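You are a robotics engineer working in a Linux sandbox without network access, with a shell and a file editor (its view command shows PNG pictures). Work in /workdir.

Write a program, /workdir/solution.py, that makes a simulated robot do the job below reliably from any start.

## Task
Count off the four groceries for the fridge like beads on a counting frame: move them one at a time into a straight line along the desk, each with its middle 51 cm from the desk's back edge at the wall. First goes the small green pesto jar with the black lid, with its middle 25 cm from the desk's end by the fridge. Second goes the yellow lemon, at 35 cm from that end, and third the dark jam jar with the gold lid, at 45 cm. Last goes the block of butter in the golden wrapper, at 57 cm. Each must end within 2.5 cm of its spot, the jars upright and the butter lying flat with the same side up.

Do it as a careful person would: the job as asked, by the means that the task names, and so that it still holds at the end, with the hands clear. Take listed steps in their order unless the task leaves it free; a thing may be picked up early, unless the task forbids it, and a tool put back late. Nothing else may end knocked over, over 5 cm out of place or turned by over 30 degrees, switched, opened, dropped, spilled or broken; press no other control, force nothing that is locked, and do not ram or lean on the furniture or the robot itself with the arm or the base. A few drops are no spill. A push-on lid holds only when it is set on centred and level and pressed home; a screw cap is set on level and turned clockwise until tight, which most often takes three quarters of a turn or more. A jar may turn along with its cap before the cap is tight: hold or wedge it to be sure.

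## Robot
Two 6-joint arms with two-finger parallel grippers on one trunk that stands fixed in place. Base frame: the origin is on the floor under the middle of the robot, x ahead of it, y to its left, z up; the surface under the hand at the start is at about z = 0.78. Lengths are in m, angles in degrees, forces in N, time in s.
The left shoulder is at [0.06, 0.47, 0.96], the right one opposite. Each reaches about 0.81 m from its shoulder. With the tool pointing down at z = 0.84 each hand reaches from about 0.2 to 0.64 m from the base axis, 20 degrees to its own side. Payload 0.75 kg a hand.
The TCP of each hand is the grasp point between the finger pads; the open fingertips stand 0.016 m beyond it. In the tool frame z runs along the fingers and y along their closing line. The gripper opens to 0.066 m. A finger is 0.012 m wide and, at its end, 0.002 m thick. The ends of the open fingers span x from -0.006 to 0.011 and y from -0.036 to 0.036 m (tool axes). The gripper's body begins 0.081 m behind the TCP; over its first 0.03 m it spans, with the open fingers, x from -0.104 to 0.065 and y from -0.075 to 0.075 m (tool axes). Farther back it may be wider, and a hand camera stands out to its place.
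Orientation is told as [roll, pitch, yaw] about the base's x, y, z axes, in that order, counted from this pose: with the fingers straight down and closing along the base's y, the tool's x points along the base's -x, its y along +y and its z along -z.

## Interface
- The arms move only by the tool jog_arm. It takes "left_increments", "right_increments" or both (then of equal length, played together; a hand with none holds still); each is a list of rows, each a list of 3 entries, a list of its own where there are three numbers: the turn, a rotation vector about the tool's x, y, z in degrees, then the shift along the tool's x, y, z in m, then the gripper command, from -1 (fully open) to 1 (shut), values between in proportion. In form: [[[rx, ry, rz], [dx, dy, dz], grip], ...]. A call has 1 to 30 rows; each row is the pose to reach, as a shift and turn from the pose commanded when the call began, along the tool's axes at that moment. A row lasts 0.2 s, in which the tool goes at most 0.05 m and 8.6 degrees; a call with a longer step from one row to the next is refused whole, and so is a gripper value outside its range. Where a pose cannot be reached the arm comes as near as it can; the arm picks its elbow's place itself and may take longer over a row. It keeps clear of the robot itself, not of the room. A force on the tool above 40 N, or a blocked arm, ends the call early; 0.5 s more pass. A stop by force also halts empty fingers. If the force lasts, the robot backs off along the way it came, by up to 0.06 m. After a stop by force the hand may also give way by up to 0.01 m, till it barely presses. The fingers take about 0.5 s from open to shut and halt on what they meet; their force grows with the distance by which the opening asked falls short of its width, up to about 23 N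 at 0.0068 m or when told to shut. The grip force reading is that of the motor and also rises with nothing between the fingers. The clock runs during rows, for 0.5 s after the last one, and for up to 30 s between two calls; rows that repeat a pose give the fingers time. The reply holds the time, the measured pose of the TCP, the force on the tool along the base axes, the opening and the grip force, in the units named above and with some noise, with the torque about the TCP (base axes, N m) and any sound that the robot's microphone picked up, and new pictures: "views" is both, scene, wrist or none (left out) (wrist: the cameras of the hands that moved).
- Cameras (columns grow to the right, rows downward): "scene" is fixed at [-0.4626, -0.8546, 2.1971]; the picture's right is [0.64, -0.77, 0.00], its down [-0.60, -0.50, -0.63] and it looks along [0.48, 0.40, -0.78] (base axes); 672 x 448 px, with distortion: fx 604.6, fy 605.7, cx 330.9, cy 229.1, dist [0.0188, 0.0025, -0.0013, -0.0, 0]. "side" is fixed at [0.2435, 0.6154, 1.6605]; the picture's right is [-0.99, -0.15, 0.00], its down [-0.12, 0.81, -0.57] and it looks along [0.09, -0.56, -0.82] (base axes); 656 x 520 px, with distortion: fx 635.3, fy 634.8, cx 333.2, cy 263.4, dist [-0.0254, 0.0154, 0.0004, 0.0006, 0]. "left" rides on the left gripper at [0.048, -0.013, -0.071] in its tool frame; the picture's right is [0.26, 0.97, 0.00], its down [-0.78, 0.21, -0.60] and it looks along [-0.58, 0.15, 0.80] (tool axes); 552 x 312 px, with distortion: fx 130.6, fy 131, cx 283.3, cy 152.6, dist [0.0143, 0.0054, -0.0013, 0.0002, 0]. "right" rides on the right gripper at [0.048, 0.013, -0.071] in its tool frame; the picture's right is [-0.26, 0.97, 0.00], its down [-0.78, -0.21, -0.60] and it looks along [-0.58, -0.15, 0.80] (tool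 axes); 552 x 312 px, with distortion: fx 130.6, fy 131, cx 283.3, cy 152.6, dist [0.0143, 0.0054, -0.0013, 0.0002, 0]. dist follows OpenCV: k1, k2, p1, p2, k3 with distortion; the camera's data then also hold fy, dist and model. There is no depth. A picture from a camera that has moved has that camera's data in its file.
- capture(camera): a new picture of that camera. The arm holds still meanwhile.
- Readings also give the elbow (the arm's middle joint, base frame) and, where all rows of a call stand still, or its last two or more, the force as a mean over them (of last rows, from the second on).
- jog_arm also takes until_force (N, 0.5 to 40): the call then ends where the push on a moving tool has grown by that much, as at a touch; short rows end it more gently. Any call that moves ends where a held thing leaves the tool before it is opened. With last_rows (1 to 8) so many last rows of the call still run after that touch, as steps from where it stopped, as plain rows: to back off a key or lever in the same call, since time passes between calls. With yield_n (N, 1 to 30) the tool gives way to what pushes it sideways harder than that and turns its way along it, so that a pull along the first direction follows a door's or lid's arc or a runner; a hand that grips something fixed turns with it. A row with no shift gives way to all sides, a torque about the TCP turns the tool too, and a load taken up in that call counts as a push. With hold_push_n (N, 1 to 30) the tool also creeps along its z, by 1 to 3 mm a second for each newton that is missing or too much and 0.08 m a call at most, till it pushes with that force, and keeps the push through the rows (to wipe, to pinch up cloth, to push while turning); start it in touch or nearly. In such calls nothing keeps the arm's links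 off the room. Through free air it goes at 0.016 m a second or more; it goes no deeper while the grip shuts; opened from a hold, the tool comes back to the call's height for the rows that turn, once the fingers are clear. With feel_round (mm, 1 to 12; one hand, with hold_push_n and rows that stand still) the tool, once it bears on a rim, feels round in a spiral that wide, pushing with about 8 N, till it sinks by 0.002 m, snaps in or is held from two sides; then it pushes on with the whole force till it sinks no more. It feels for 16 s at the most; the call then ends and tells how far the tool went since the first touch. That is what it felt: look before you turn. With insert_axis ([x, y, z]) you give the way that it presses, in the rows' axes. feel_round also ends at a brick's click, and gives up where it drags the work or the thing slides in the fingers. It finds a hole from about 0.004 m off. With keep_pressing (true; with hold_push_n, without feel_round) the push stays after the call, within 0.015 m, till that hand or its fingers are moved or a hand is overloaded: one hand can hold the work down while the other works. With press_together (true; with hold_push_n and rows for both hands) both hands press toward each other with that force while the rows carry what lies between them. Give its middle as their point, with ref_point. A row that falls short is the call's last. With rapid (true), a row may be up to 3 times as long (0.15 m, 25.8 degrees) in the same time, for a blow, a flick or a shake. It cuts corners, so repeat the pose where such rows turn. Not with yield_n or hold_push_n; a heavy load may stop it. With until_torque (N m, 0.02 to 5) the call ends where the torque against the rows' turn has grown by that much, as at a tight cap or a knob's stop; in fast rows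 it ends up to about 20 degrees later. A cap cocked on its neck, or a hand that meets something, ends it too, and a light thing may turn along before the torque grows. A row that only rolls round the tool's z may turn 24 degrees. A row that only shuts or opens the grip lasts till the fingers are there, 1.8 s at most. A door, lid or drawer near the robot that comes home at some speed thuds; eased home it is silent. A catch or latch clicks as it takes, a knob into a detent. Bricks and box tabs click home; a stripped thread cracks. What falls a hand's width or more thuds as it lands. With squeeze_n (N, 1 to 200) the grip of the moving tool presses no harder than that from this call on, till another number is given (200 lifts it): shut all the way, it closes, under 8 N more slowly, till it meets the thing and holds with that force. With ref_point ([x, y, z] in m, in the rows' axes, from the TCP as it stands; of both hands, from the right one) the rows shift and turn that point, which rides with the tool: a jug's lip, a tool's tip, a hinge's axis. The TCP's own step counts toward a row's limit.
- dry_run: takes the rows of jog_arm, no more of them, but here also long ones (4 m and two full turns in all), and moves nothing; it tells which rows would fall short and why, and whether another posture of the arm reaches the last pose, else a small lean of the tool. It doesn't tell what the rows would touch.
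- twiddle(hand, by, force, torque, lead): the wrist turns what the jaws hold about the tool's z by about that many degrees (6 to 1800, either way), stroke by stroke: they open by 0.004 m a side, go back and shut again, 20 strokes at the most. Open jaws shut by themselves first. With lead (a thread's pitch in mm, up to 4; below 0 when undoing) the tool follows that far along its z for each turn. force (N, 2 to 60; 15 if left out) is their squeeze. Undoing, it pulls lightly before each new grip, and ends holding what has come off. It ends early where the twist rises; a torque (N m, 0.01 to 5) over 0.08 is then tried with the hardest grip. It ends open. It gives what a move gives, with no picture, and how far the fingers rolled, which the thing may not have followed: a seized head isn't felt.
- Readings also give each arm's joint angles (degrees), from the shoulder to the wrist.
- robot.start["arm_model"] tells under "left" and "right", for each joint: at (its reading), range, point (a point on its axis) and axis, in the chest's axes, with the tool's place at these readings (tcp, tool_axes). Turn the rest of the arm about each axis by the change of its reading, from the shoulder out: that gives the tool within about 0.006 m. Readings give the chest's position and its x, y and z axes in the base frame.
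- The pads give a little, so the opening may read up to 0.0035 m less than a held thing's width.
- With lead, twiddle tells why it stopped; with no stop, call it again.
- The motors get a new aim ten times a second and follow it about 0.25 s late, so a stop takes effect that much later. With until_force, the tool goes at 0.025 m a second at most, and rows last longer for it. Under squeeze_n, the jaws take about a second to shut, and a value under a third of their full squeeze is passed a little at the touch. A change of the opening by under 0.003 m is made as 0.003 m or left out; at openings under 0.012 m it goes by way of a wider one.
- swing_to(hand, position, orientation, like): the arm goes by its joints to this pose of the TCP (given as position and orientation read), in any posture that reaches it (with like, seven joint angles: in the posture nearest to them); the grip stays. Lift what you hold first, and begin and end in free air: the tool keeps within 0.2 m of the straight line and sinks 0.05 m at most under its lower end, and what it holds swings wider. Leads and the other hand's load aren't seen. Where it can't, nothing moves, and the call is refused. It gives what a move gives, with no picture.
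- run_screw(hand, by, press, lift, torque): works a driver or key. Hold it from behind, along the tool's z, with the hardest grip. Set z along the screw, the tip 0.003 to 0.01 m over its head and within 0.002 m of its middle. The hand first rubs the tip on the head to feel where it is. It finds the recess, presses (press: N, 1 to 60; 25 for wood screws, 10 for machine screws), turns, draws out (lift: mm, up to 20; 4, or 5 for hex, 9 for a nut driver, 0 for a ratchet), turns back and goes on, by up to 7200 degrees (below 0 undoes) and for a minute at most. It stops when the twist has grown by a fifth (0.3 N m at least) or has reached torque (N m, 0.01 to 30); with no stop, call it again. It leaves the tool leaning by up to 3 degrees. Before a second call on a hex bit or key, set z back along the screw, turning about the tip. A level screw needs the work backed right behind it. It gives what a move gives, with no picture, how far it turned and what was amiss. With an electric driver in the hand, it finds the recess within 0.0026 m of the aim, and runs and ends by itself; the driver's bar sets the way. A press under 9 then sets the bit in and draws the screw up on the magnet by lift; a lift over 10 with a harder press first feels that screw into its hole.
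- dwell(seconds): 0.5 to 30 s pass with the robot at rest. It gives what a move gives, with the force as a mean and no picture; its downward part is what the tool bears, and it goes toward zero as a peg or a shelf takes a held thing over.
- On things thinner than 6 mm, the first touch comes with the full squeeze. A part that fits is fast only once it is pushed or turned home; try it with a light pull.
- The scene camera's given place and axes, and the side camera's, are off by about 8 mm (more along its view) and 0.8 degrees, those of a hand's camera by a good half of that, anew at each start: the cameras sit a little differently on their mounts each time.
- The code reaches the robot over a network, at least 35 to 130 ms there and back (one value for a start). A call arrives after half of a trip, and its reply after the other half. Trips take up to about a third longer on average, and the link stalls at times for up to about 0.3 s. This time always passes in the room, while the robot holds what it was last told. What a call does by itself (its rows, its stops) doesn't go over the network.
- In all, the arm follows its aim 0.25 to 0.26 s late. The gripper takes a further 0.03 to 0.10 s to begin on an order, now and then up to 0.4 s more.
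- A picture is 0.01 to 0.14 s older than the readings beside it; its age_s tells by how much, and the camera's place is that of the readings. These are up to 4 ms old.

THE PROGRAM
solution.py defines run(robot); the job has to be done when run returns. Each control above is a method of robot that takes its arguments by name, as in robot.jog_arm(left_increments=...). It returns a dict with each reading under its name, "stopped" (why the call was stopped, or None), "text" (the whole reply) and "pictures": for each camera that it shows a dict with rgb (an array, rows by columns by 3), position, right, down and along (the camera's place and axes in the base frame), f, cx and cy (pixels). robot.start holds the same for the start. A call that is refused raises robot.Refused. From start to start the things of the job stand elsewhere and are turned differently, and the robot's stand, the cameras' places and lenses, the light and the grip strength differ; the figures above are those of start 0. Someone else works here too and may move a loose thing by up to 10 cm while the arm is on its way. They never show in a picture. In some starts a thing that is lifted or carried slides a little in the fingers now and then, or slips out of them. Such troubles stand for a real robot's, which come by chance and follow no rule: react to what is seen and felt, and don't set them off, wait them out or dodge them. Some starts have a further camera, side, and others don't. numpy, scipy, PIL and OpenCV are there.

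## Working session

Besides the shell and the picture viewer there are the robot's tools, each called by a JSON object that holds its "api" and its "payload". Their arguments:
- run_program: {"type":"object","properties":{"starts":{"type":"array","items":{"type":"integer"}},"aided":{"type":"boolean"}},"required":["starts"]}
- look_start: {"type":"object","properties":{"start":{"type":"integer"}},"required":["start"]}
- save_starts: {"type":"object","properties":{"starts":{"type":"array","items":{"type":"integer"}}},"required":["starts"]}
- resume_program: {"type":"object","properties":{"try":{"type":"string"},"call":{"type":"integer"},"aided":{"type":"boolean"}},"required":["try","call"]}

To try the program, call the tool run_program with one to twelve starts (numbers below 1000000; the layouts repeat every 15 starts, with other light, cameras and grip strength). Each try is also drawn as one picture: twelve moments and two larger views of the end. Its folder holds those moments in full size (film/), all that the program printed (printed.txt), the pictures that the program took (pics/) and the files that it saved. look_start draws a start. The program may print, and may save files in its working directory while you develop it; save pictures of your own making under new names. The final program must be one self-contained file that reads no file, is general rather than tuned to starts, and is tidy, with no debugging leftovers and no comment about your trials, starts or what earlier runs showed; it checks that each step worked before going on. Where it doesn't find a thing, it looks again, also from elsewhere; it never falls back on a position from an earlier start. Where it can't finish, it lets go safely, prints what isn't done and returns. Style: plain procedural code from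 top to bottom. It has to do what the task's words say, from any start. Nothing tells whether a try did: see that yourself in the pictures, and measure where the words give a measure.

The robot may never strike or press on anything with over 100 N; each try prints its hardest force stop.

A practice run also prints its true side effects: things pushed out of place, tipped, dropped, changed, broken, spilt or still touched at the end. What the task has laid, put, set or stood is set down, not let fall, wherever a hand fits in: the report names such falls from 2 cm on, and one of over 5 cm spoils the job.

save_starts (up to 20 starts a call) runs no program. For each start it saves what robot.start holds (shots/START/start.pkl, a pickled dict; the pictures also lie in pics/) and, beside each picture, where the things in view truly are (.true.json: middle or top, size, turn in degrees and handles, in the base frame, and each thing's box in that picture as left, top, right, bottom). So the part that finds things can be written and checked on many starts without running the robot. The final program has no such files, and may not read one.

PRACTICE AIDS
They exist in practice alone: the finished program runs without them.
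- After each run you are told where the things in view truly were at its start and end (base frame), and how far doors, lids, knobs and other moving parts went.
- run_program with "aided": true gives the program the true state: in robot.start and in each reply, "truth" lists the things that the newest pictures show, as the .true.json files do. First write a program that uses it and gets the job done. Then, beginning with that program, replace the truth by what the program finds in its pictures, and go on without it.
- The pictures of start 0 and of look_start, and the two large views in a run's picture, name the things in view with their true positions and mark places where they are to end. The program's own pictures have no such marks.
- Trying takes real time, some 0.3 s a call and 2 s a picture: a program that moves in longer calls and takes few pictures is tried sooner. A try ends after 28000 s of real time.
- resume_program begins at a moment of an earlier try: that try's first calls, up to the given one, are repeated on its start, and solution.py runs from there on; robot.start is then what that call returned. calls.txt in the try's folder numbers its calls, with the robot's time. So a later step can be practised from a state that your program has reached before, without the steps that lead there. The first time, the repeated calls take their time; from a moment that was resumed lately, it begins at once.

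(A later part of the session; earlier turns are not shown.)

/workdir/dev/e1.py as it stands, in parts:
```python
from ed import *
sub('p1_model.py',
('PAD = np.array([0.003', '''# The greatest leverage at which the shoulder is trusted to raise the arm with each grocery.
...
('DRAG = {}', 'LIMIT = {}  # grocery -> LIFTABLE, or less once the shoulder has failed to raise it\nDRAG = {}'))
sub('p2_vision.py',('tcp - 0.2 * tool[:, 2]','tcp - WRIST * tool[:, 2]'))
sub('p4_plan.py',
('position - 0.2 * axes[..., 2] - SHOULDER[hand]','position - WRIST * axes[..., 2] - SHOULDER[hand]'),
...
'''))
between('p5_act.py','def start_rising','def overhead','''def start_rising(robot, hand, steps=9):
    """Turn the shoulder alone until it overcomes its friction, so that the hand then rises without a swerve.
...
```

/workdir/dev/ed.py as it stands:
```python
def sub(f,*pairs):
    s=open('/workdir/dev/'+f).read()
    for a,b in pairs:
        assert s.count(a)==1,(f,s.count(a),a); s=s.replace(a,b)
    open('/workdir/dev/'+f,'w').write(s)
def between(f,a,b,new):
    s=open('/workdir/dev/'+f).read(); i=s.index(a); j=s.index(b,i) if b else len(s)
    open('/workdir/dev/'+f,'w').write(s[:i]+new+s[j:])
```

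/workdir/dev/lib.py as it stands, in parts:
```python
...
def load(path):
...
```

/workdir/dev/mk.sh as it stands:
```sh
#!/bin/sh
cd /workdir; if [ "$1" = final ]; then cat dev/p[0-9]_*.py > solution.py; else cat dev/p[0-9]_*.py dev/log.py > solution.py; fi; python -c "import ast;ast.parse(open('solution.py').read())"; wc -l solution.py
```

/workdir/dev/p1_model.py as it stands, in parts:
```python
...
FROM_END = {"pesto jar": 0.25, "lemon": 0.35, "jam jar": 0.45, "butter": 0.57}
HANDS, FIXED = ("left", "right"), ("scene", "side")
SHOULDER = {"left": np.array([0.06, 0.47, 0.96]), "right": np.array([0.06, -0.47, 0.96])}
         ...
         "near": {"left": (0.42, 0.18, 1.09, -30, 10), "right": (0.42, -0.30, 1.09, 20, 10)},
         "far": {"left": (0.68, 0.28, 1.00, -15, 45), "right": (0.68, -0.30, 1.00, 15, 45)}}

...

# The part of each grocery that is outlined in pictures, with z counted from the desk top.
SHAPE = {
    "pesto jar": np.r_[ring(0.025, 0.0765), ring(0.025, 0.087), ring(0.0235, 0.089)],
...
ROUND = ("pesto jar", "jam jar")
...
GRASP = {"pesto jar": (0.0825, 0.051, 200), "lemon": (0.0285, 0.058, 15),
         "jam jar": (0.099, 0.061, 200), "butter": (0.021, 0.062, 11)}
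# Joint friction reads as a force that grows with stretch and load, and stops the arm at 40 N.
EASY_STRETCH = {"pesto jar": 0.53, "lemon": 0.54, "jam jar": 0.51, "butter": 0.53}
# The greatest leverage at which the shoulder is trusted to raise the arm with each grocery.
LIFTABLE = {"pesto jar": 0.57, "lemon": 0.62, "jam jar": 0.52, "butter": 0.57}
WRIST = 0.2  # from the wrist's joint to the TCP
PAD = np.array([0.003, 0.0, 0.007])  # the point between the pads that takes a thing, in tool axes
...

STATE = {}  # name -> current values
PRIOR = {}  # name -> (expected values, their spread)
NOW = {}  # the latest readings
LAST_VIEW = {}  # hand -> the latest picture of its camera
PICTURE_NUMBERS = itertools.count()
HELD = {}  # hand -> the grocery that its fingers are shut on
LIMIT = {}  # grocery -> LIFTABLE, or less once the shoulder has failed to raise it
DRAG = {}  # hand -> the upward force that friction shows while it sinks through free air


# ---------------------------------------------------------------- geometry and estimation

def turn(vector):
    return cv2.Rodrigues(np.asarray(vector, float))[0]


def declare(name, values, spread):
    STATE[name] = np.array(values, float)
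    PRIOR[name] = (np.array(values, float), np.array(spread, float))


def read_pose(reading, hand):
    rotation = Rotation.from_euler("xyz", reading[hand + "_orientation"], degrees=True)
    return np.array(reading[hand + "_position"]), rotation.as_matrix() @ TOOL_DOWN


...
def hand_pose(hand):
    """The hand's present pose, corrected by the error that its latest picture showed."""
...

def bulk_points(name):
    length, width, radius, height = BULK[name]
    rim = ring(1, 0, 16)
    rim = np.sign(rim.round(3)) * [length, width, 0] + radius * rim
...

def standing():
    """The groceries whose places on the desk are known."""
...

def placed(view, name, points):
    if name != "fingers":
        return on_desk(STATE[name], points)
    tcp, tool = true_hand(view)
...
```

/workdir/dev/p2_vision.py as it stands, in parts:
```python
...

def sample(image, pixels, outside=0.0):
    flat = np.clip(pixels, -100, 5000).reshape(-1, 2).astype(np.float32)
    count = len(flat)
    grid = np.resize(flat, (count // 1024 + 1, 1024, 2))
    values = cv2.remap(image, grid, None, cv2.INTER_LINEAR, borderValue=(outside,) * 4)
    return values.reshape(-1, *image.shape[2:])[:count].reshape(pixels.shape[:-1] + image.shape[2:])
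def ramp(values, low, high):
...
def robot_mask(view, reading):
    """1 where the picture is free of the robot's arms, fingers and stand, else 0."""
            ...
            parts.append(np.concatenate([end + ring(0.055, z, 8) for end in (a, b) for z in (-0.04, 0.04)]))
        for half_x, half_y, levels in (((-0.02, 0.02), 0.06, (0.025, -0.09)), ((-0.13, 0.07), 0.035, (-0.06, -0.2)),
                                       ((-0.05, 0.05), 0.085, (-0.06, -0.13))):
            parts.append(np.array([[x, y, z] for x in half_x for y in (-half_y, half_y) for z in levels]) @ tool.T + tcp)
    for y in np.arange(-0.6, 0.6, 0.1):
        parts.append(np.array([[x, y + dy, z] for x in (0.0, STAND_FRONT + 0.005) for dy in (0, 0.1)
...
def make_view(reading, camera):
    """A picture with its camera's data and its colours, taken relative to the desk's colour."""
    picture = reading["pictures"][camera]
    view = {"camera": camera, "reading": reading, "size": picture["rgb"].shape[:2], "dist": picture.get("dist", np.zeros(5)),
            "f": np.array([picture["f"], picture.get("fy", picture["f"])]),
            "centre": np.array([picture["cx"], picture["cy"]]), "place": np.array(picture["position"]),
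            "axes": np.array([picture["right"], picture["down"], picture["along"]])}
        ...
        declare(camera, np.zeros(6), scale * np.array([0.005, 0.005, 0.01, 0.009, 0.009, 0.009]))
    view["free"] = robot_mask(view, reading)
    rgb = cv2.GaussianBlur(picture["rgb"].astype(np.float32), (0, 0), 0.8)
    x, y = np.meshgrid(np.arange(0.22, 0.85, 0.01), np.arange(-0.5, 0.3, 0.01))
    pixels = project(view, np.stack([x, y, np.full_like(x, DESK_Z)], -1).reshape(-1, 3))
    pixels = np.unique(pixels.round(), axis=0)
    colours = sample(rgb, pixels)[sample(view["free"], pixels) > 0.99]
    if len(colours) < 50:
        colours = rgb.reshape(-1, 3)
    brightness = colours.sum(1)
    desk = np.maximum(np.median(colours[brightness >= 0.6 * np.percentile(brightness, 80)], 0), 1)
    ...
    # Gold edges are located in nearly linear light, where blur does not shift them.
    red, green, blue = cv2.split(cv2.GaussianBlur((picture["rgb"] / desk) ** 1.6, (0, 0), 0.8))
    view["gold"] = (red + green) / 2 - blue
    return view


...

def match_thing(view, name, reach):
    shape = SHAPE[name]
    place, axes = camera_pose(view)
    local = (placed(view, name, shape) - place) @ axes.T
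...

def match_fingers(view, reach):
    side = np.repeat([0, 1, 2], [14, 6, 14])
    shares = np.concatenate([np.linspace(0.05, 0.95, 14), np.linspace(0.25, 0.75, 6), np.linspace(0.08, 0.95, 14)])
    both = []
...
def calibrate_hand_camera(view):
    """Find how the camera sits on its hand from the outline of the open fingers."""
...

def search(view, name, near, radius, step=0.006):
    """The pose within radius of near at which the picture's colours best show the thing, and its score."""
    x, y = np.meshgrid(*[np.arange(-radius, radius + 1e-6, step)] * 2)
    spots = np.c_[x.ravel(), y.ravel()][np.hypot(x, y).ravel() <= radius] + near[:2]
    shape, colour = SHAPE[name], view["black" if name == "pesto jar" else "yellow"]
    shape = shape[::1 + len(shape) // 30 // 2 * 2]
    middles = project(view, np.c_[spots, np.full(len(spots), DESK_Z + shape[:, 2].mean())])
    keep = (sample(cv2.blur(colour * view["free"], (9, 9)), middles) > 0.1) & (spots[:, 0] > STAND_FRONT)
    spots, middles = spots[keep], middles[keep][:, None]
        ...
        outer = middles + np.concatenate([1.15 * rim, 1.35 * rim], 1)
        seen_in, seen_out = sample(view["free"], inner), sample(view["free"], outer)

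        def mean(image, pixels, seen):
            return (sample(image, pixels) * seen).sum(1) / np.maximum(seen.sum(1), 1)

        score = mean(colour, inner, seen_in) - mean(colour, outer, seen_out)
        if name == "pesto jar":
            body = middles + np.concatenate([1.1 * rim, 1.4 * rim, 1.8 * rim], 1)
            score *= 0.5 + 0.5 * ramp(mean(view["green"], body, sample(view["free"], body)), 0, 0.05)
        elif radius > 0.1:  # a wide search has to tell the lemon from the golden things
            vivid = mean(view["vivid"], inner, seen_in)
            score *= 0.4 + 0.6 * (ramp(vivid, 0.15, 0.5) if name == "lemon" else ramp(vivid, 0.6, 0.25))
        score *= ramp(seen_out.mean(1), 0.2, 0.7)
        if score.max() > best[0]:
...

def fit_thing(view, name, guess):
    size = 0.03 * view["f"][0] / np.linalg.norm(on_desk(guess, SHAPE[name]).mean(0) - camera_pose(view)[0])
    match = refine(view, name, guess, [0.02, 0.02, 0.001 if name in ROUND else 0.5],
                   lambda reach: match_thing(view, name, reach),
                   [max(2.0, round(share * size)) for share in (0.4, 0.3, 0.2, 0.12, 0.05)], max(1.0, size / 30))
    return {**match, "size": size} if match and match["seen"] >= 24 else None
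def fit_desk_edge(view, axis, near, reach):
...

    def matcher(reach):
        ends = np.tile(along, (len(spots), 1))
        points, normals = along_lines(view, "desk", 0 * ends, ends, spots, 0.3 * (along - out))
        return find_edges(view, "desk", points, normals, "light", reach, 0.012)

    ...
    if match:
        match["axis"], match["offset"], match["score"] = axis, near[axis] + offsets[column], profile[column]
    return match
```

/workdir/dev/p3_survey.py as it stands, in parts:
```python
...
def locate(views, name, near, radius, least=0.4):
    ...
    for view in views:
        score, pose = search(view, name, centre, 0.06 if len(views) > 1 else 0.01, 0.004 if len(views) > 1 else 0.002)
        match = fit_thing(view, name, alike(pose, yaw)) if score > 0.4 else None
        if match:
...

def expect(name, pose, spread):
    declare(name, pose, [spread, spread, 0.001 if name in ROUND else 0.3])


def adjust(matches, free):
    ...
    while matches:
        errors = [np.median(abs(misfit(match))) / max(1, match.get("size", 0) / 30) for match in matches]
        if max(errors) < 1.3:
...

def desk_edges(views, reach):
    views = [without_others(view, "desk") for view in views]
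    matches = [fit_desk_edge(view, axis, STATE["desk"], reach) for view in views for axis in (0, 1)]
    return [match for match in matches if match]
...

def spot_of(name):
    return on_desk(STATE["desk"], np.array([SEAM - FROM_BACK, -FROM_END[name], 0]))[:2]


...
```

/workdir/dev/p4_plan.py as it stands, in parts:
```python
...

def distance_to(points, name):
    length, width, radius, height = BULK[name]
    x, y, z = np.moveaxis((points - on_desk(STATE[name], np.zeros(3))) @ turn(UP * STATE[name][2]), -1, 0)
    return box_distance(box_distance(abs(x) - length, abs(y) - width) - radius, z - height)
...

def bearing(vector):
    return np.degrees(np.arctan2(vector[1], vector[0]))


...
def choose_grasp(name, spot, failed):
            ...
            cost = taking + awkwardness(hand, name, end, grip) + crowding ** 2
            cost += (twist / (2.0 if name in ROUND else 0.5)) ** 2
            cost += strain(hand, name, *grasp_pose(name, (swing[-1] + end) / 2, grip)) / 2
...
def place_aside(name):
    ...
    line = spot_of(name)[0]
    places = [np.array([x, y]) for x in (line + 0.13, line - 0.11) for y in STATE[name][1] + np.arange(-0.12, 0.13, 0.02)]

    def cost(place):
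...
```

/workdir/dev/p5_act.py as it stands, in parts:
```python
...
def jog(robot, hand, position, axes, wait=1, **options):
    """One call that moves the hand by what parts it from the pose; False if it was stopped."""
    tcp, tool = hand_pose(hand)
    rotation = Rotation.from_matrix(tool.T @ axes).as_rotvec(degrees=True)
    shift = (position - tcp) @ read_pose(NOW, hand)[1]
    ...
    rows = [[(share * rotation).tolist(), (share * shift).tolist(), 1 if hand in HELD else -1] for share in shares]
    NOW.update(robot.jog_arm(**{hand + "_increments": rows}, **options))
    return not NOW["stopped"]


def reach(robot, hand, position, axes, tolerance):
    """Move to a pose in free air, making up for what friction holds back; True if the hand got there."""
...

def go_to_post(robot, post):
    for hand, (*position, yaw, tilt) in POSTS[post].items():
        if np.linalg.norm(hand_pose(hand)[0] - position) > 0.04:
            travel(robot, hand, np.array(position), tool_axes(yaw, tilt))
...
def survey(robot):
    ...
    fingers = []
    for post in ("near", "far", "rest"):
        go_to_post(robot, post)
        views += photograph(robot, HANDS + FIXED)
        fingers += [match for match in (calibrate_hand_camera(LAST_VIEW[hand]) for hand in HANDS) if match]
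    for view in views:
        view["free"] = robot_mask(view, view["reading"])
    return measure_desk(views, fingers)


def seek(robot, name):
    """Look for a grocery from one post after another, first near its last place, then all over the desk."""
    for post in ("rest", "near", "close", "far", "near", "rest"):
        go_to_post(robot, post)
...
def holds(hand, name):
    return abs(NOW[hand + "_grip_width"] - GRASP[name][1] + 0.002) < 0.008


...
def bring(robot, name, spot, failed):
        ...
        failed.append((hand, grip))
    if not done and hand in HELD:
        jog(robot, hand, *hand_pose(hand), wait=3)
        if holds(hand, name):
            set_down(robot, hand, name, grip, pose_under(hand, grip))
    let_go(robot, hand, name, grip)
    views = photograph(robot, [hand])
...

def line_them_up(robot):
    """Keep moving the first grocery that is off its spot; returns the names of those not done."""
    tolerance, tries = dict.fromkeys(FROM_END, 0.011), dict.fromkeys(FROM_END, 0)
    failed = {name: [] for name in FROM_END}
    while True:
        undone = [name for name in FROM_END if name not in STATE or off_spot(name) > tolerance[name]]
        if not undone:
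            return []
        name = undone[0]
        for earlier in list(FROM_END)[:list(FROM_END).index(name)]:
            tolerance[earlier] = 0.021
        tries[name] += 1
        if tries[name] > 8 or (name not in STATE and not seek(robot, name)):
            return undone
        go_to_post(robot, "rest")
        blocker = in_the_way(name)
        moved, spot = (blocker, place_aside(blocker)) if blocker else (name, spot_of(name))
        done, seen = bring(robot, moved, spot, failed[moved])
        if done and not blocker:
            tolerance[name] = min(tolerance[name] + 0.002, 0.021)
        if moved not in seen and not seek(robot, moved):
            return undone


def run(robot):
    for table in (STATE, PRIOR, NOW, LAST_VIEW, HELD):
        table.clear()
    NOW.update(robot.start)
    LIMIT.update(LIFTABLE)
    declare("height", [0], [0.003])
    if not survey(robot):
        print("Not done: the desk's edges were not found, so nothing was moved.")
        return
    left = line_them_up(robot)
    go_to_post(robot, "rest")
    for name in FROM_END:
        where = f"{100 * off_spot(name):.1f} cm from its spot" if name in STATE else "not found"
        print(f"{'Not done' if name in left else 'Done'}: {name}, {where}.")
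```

```bash
cd /workdir/dev; cat > e2.py <<'E'
from ed import *
sub('p1_model.py',
('''# The part of each grocery that is outlined in pictures, with z counted from the desk top.
''','''# The part of each grocery that is outlined in pictures (of a jar, its lid), with z counted from the desk top.
'''),
('''# Joint friction reads as a force that grows with stretch and load, and stops the arm at 40 N.
''','''# The arm's stretch to keep within: joint friction reads as a force that grows with stretch and load.
'''),
('''PICTURE_NUMBERS = itertools.count()
HELD''','''HELD'''),
('''shows while it sinks through free air
''','''shows while it sinks through free air
PICTURE_NUMBERS = itertools.count()
'''),
('''def turn(vector):
    return''','''def turn(vector):
    """The rotation matrix of a rotation vector in radians."""
    return'''),
('''def declare(name, values, spread):
''','''def declare(name, values, spread):
    """Enter a part of the estimate, with how far it may be off."""
'''),
('''def read_pose(reading, hand):
''','''def read_pose(reading, hand):
    """The TCP and the tool's axes (columns) as the robot reads them."""
'''),
('''def bulk_points(name):
''','''def bulk_points(name):
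    """Points round a grocery's bulk, in its own axes."""
'''),
('''def placed(view, name, points):
''','''def placed(view, name, points):
    """Base-frame places of model points of a grocery, the desk or the picture's own fingers."""
'''))
sub('p2_vision.py',
('''def sample(image, pixels, outside=0.0):
''','''def sample(image, pixels):
    """The image's values at an array of pixels; 0 outside it."""
'''),
(', cv2.INTER_LINEAR, borderValue=(outside,) * 4)',', cv2.INTER_LINEAR)'),
('''        for half_x, half_y, levels in (((-0.02, 0.02), 0.06, (0.025, -0.09)), ((-0.13, 0.07), 0.035, (-0.06, -0.2)),
                                       ((-0.05, 0.05), 0.085, (-0.06, -0.13))):
            parts.append(np.array([[x, y, z] for x in half_x for y in (-half_y, half_y) for z in levels]) @ tool.T + tcp)
''','''        parts += [np.array(list(itertools.product(*box))) @ tool.T + tcp for box in HAND_BOXES]
'''),
('''    view = {"camera": camera, "reading": reading, "size": picture["rgb"].shape[:2], "dist": picture.get("dist", np.zeros(5)),
            "f": np.array([picture["f"], picture.get("fy", picture["f"])]),
''','''    view = {"camera": camera, "reading": reading, "size": picture["rgb"].shape[:2],
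            "dist": picture.get("dist", np.zeros(5)), "f": np.array([picture["f"], picture.get("fy", picture["f"])]),
'''),
('''    """A picture with its camera's data and its colours, taken relative to the desk's colour."""
''','''    """A picture with its camera's data, its mask and its colour channels."""
'''),
('''    view["free"] = robot_mask(view, reading)
    rgb = cv2.GaussianBlur(picture["rgb"].astype(np.float32), (0, 0), 0.8)
''','''    view["free"] = robot_mask(view, reading)
    add_channels(view, picture["rgb"].astype(np.float32))
    return view


def add_channels(view, raw):
    """Add images of how light, yellow, gold, green and dark the picture is, relative to the desk's colour."""
    rgb = cv2.GaussianBlur(raw, (0, 0), 0.8)
'''),
('''(picture["rgb"] / desk) ** 1.6''','''(raw / desk) ** 1.6'''),
('''    view["gold"] = (red + green) / 2 - blue
    return view
''','''    view["gold"] = (red + green) / 2 - blue
'''),
('''def match_thing(view, name, reach):
''','''def match_thing(view, name, reach):
    """Edges within reach (pixels) of a grocery's expected outline."""
'''),
('''def match_fingers(view, reach):
''','''def match_fingers(view, reach):
    """Edges within reach (pixels) of the open fingers' expected outline."""
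'''),
('''def search(view, name, near, radius, step=0.006):
    """The pose within radius of near at which the picture's colours best show the thing, and its score."""
''','''def seen_mean(view, channel, pixels):
    """A channel's mean over each row of pixels, leaving out those that are masked."""
    seen = sample(view["free"], pixels)
    return (sample(view[channel], pixels) * seen).sum(1) / np.maximum(seen.sum(1), 1)


def search(view, name, near, radius, step):
    """The score and pose, within radius of near, at which the picture's colours best show the thing."""
'''),
('''SHAPE[name], view["black" if name == "pesto jar" else "yellow"]''','''SHAPE[name], "black" if name == "pesto jar" else "yellow"'''),
('cv2.blur(colour * view["free"]','cv2.blur(view[colour] * view["free"]'),
('''        seen_in, seen_out = sample(view["free"], inner), sample(view["free"], outer)

        def mean(image, pixels, seen):
            return (sample(image, pixels) * seen).sum(1) / np.maximum(seen.sum(1), 1)

        score = mean(colour, inner, seen_in) - mean(colour, outer, seen_out)
''','''        score = seen_mean(view, colour, inner) - seen_mean(view, colour, outer)
'''),
('mean(view["green"], body, sample(view["free"], body))','seen_mean(view, "green", body)'),
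('mean(view["vivid"], inner, seen_in)','seen_mean(view, "vivid", inner)'),
('ramp(seen_out.mean(1), 0.2, 0.7)','ramp(sample(view["free"], outer).mean(1), 0.2, 0.7)'),
('''def fit_thing(view, name, guess):
''','''def fit_thing(view, name, guess):
    """Edges that outline a grocery, sought from coarse to fine; None if too little of it fits."""
'''),
('max(1.0, size / 30))','max(1.0, size / 20))'),
('''    def matcher(reach):
        ends''','''    def matcher(pixel_reach):
        ends'''),
('"light", reach, 0.012)','"light", pixel_reach, 0.012)'),
('''match["axis"], match["offset"], match["score"] = axis, near[axis] + offsets[column], profile[column]''','''match["axis"], match["offset"] = axis, near[axis] + offsets[column]'''))
sub('p1_model.py',('''STATE = {}''','''# Boxes that cover a hand in pictures: their x, y and z ranges in tool axes.
HAND_BOXES = (((-0.02, 0.02), (-0.06, 0.06), (-0.09, 0.025)), ((-0.13, 0.07), (-0.035, 0.035), (-0.2, -0.06)),
              ((-0.05, 0.05), (-0.085, 0.085), (-0.13, -0.06)))

STATE = {}'''))
sub('p3_survey.py',
('''        score, pose = search(view, name, centre, 0.06 if len(views) > 1 else 0.01, 0.004 if len(views) > 1 else 0.002)
''','''        score, pose = search(view, name, centre, *((0.06, 0.004) if len(views) > 1 else (0.01, 0.002)))
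'''),
('''def expect(name, pose, spread):
''','''def expect(name, pose, spread):
    """Note where a grocery stands, to within spread."""
'''),
('match.get("size", 0) / 30)','match.get("size", 0) / 20)'),
('''def desk_edges(views, reach):
''','''def desk_edges(views, reach):
    """Matches for the desk's back edge and its end, within reach of where they are expected."""
'''),
('''def spot_of(name):
''','''def spot_of(name):
    """Where a grocery's middle is to end, measured from the desk's corner."""
'''))
sub('p4_plan.py',
('''def distance_to(points, name):
''','''def distance_to(points, name):
    """The distance of each point from a standing grocery."""
'''),
('''def bearing(vector):
''','''def bearing(vector):
    """A vector's direction seen from above, in degrees."""
'''),
('(2.0 if name in ROUND else 0.5)) ** 2','TWIST_SCALE[name]) ** 2'),
('''    places = [np.array([x, y]) for x in (line + 0.13, line - 0.11) for y in STATE[name][1] + np.arange(-0.12, 0.13, 0.02)]
''','''    ys = STATE[name][1] + np.arange(-0.12, 0.13, 0.02)
    places = [np.array([x, y]) for x in (line + 0.13, line - 0.11) for y in ys]
'''))
sub('p1_model.py',('WRIST = 0.2','''# How freely each grocery may be turned on its way, in radians.
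TWIST_SCALE = {"pesto jar": 2.0, "lemon": 0.5, "jam jar": 2.0, "butter": 0.25}
WRIST = 0.2'''))
sub('p5_act.py',
('''False if it was stopped."""
    tcp, tool = hand_pose(hand)
    rotation''','''False if it was stopped or refused."""
    tcp, tool = hand_pose(hand)
    rotation'''),
('''    NOW.update(robot.jog_arm(**{hand + "_increments": rows}, **options))
''','''    try:
        NOW.update(robot.jog_arm(**{hand + "_increments": rows}, **options))
    except robot.Refused:
        return False
'''),
('''def go_to_post(robot, post):
''','''def go_to_post(robot, post):
    """Bring both hands to a place to look from."""
'''),
('''    for post in ("near", "far", "rest"):
        go_to_post(robot, post)
        views += photograph(robot, HANDS + FIXED)
        fingers += [match for match in (calibrate_hand_camera(LAST_VIEW[hand]) for hand in HANDS) if match]
    for view in views:
        view["free"] = robot_mask(view, view["reading"])
    return measure_desk(views, fingers)
''','''    for posts in (("near", "far", "rest"), ("close", "wide", "rest")):
        for post in posts:
            go_to_post(robot, post)
            views += photograph(robot, HANDS + FIXED)
            fingers += [match for match in (calibrate_hand_camera(LAST_VIEW[hand]) for hand in HANDS) if match]
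        for view in views:
            view["free"] = robot_mask(view, view["reading"])
        if measure_desk(views, fingers):
            return True
    return False
'''),
('''    for post in ("rest", "near", "close", "far", "near", "rest"):''','''    for post in ("rest", "near", "close", "wide", "near", "close", "rest"):'''),
('''    return abs(NOW[hand + "_grip_width"] - GRASP[name][1] + 0.002) < 0.008
''','''    """Whether the fingers press on something of the grocery's width."""
    return abs(NOW[hand + "_grip_width"] - GRASP[name][1] + 0.002) < 0.008 and NOW[hand + "_finger_force"] > 2
'''))
sub('p1_model.py',('''(0.68, -0.30, 1.00, 15, 45)}}''','''(0.68, -0.30, 1.00, 15, 45)},
         "wide": {"left": (0.56, 0.34, 1.08, 0, 30), "right": (0.56, -0.18, 1.08, 30, 30)}}'''))
between('p5_act.py','def line_them_up','def run','''def line_them_up(robot):
    """Keep moving the first grocery that is off its spot, until all are seen on theirs or one cannot be got there."""
    tolerance, tries = dict.fromkeys(FROM_END, NEAT), dict.fromkeys(FROM_END, 0)
    failed = {name: [] for name in FROM_END}
    seen = standing()
    while True:
        undone = [name for name in FROM_END if name not in STATE or off_spot(name) > tolerance[name]]
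        if not undone:
            unseen = [name for name in FROM_END if name not in seen]
            if not unseen or not seek(robot, unseen[0]):
                return
            seen.append(unseen[0])
            continue
        name = undone[0]
        for earlier in list(FROM_END)[:list(FROM_END).index(name)]:
            tolerance[earlier] = GOOD_ENOUGH
        tries[name] += 1
        if tries[name] > 8 or (name not in STATE and not seek(robot, name)):
            return
        go_to_post(robot, "rest")
        blocker = in_the_way(name)
        moved, spot = (blocker, place_aside(blocker)) if blocker else (name, spot_of(name))
        done, seen = bring(robot, moved, spot, failed[moved])
        if done and not blocker:
            tolerance[name] = min(tolerance[name] + 0.002, GOOD_ENOUGH)
        if moved not in seen:
            if not seek(robot, moved):
                return
            seen.append(moved)


''')
between('p5_act.py','    if not survey(robot):',None,'''    if not survey(robot):
        print("Not done: the desk's edges were not found, so nothing was moved.")
        return
    line_them_up(robot)
    go_to_post(robot, "rest")
    for name in FROM_END:
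        if name not in STATE:
            print(f"Not done: the {name} was not found standing on the desk.")
        else:
            verdict = "Done" if off_spot(name) <= GOOD_ENOUGH else "Not done"
            print(f"{verdict}: the {name} is {100 * off_spot(name):.1f} cm from its spot.")
''')
sub('p1_model.py',('''HANDS, FIXED =''','''NEAT, GOOD_ENOUGH = 0.011, 0.021  # how near its spot a grocery is to be put, and how near it must stay
HANDS, FIXED ='''))
E
python e2.py && python pl1.py | sed 's/ pes.*| but/ but/'; ./mk.sh final; awk 'length>120{print FILENAME": "FNR": "length}' ../solution.py; python -m pyflakes ../solution.py 2>&1 | head
```

```text
0 but r y0 l0 t20 tw0 r29,14,17 H3 L1.0 s382 b21 0.8s
1 but r y0 l0 t25 tw15 r61,19,27 H3 L1.0 s392 b29 1.0s
2 but r y0 l0 t10 tw0 r22,10,18 H3 L1.0 s377 b34 1.2s
3 but r y0 l0 t25 tw15 r102,19,27 H3 L1.0 s355 b25 0.8s
4 but r y0 l0 t10 tw0 r22,10,18 H3 L1.0 s377 b31 1.1s
5 but r y0 l0 t25 tw15 r102,19,27 H3 L1.0 s425 b23 1.2s
6 but r y0 l0 t10 tw0 r22,10,18 H3 L1.0 s443 b33 1.1s
7 but r y0 l0 t20 tw0 r56,14,17 H3 L1.0 s348 b24 0.7s
8 but r y0 l0 t20 tw0 r126,14,17 H3 L1.0 s382 b25 0.8s
9 but r y0 l0 t25 tw15 r33,19,27 H3 L1.0 s355 b26 1.0s
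10 but r y0 l0 t25 tw15 r102,19,27 H3 L1.0 s392 b23 1.5s
11 but r y0 l0 t20 tw0 r134,14,17 H3 L1.0 s387 b24 1.1s
12 but r y0 l0 t25 tw15 r83,19,27 H3 L1.0 s425 b25 1.2s
13 but r y0 l0 t20 tw0 r20,14,17 H3 L1.1 s451 b36 0.9s
14 but r y0 l0 t10 tw0 r18,10,18 H3 L1.0 s443 b34 1.2s
1112 solution.py
python3.13: No module named pyflakes
```

```bash
cd /workdir/dev; python - <<'E'
from ed import *
sub('p4_plan.py',('TWIST_SCALE[name]) ** 2','(2.0 if name in ROUND else 0.5)) ** 2'))
sub('p1_model.py',('''# How freely each grocery may be turned on its way, in radians.
TWIST_SCALE = {"pesto jar": 2.0, "lemon": 0.5, "jam jar": 2.0, "butter": 0.25}
''',''))
sub('p5_act.py',('''    if not done and hand in HELD:
        jog(robot, hand, *hand_pose(hand), wait=3)
        if holds(hand, name):
            set_down(robot, hand, name, grip, pose_under(hand, grip))
''','''        for _ in range(3 if hand in HELD else 0):  # what is still held is put down where it is
            jog(robot, hand, *hand_pose(hand), wait=3)
            if not holds(hand, name) or set_down(robot, hand, name, grip, pose_under(hand, grip)):
                break
'''))
E
./mk.sh final; python - <<'E'
import ast,re
s=open('/workdir/solution.py').read(); t=ast.parse(s)
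names=[n.name for n in t.body if isinstance(n,ast.FunctionDef)]+[x.id for n in t.body if isinstance(n,ast.Assign) for tg in n.targets for x in ast.walk(tg) if isinstance(x,ast.Name)]
print('unused',[n for n in names if len(re.findall(r'\b'+n+r'\b',s))<2])
print([w for w in ('truth','open(','pickle','import os') if w in s])
E
cp ../solution.py ../dev/final_v1.py
```

```text
1110 solution.py
unused ['run']
[]
```

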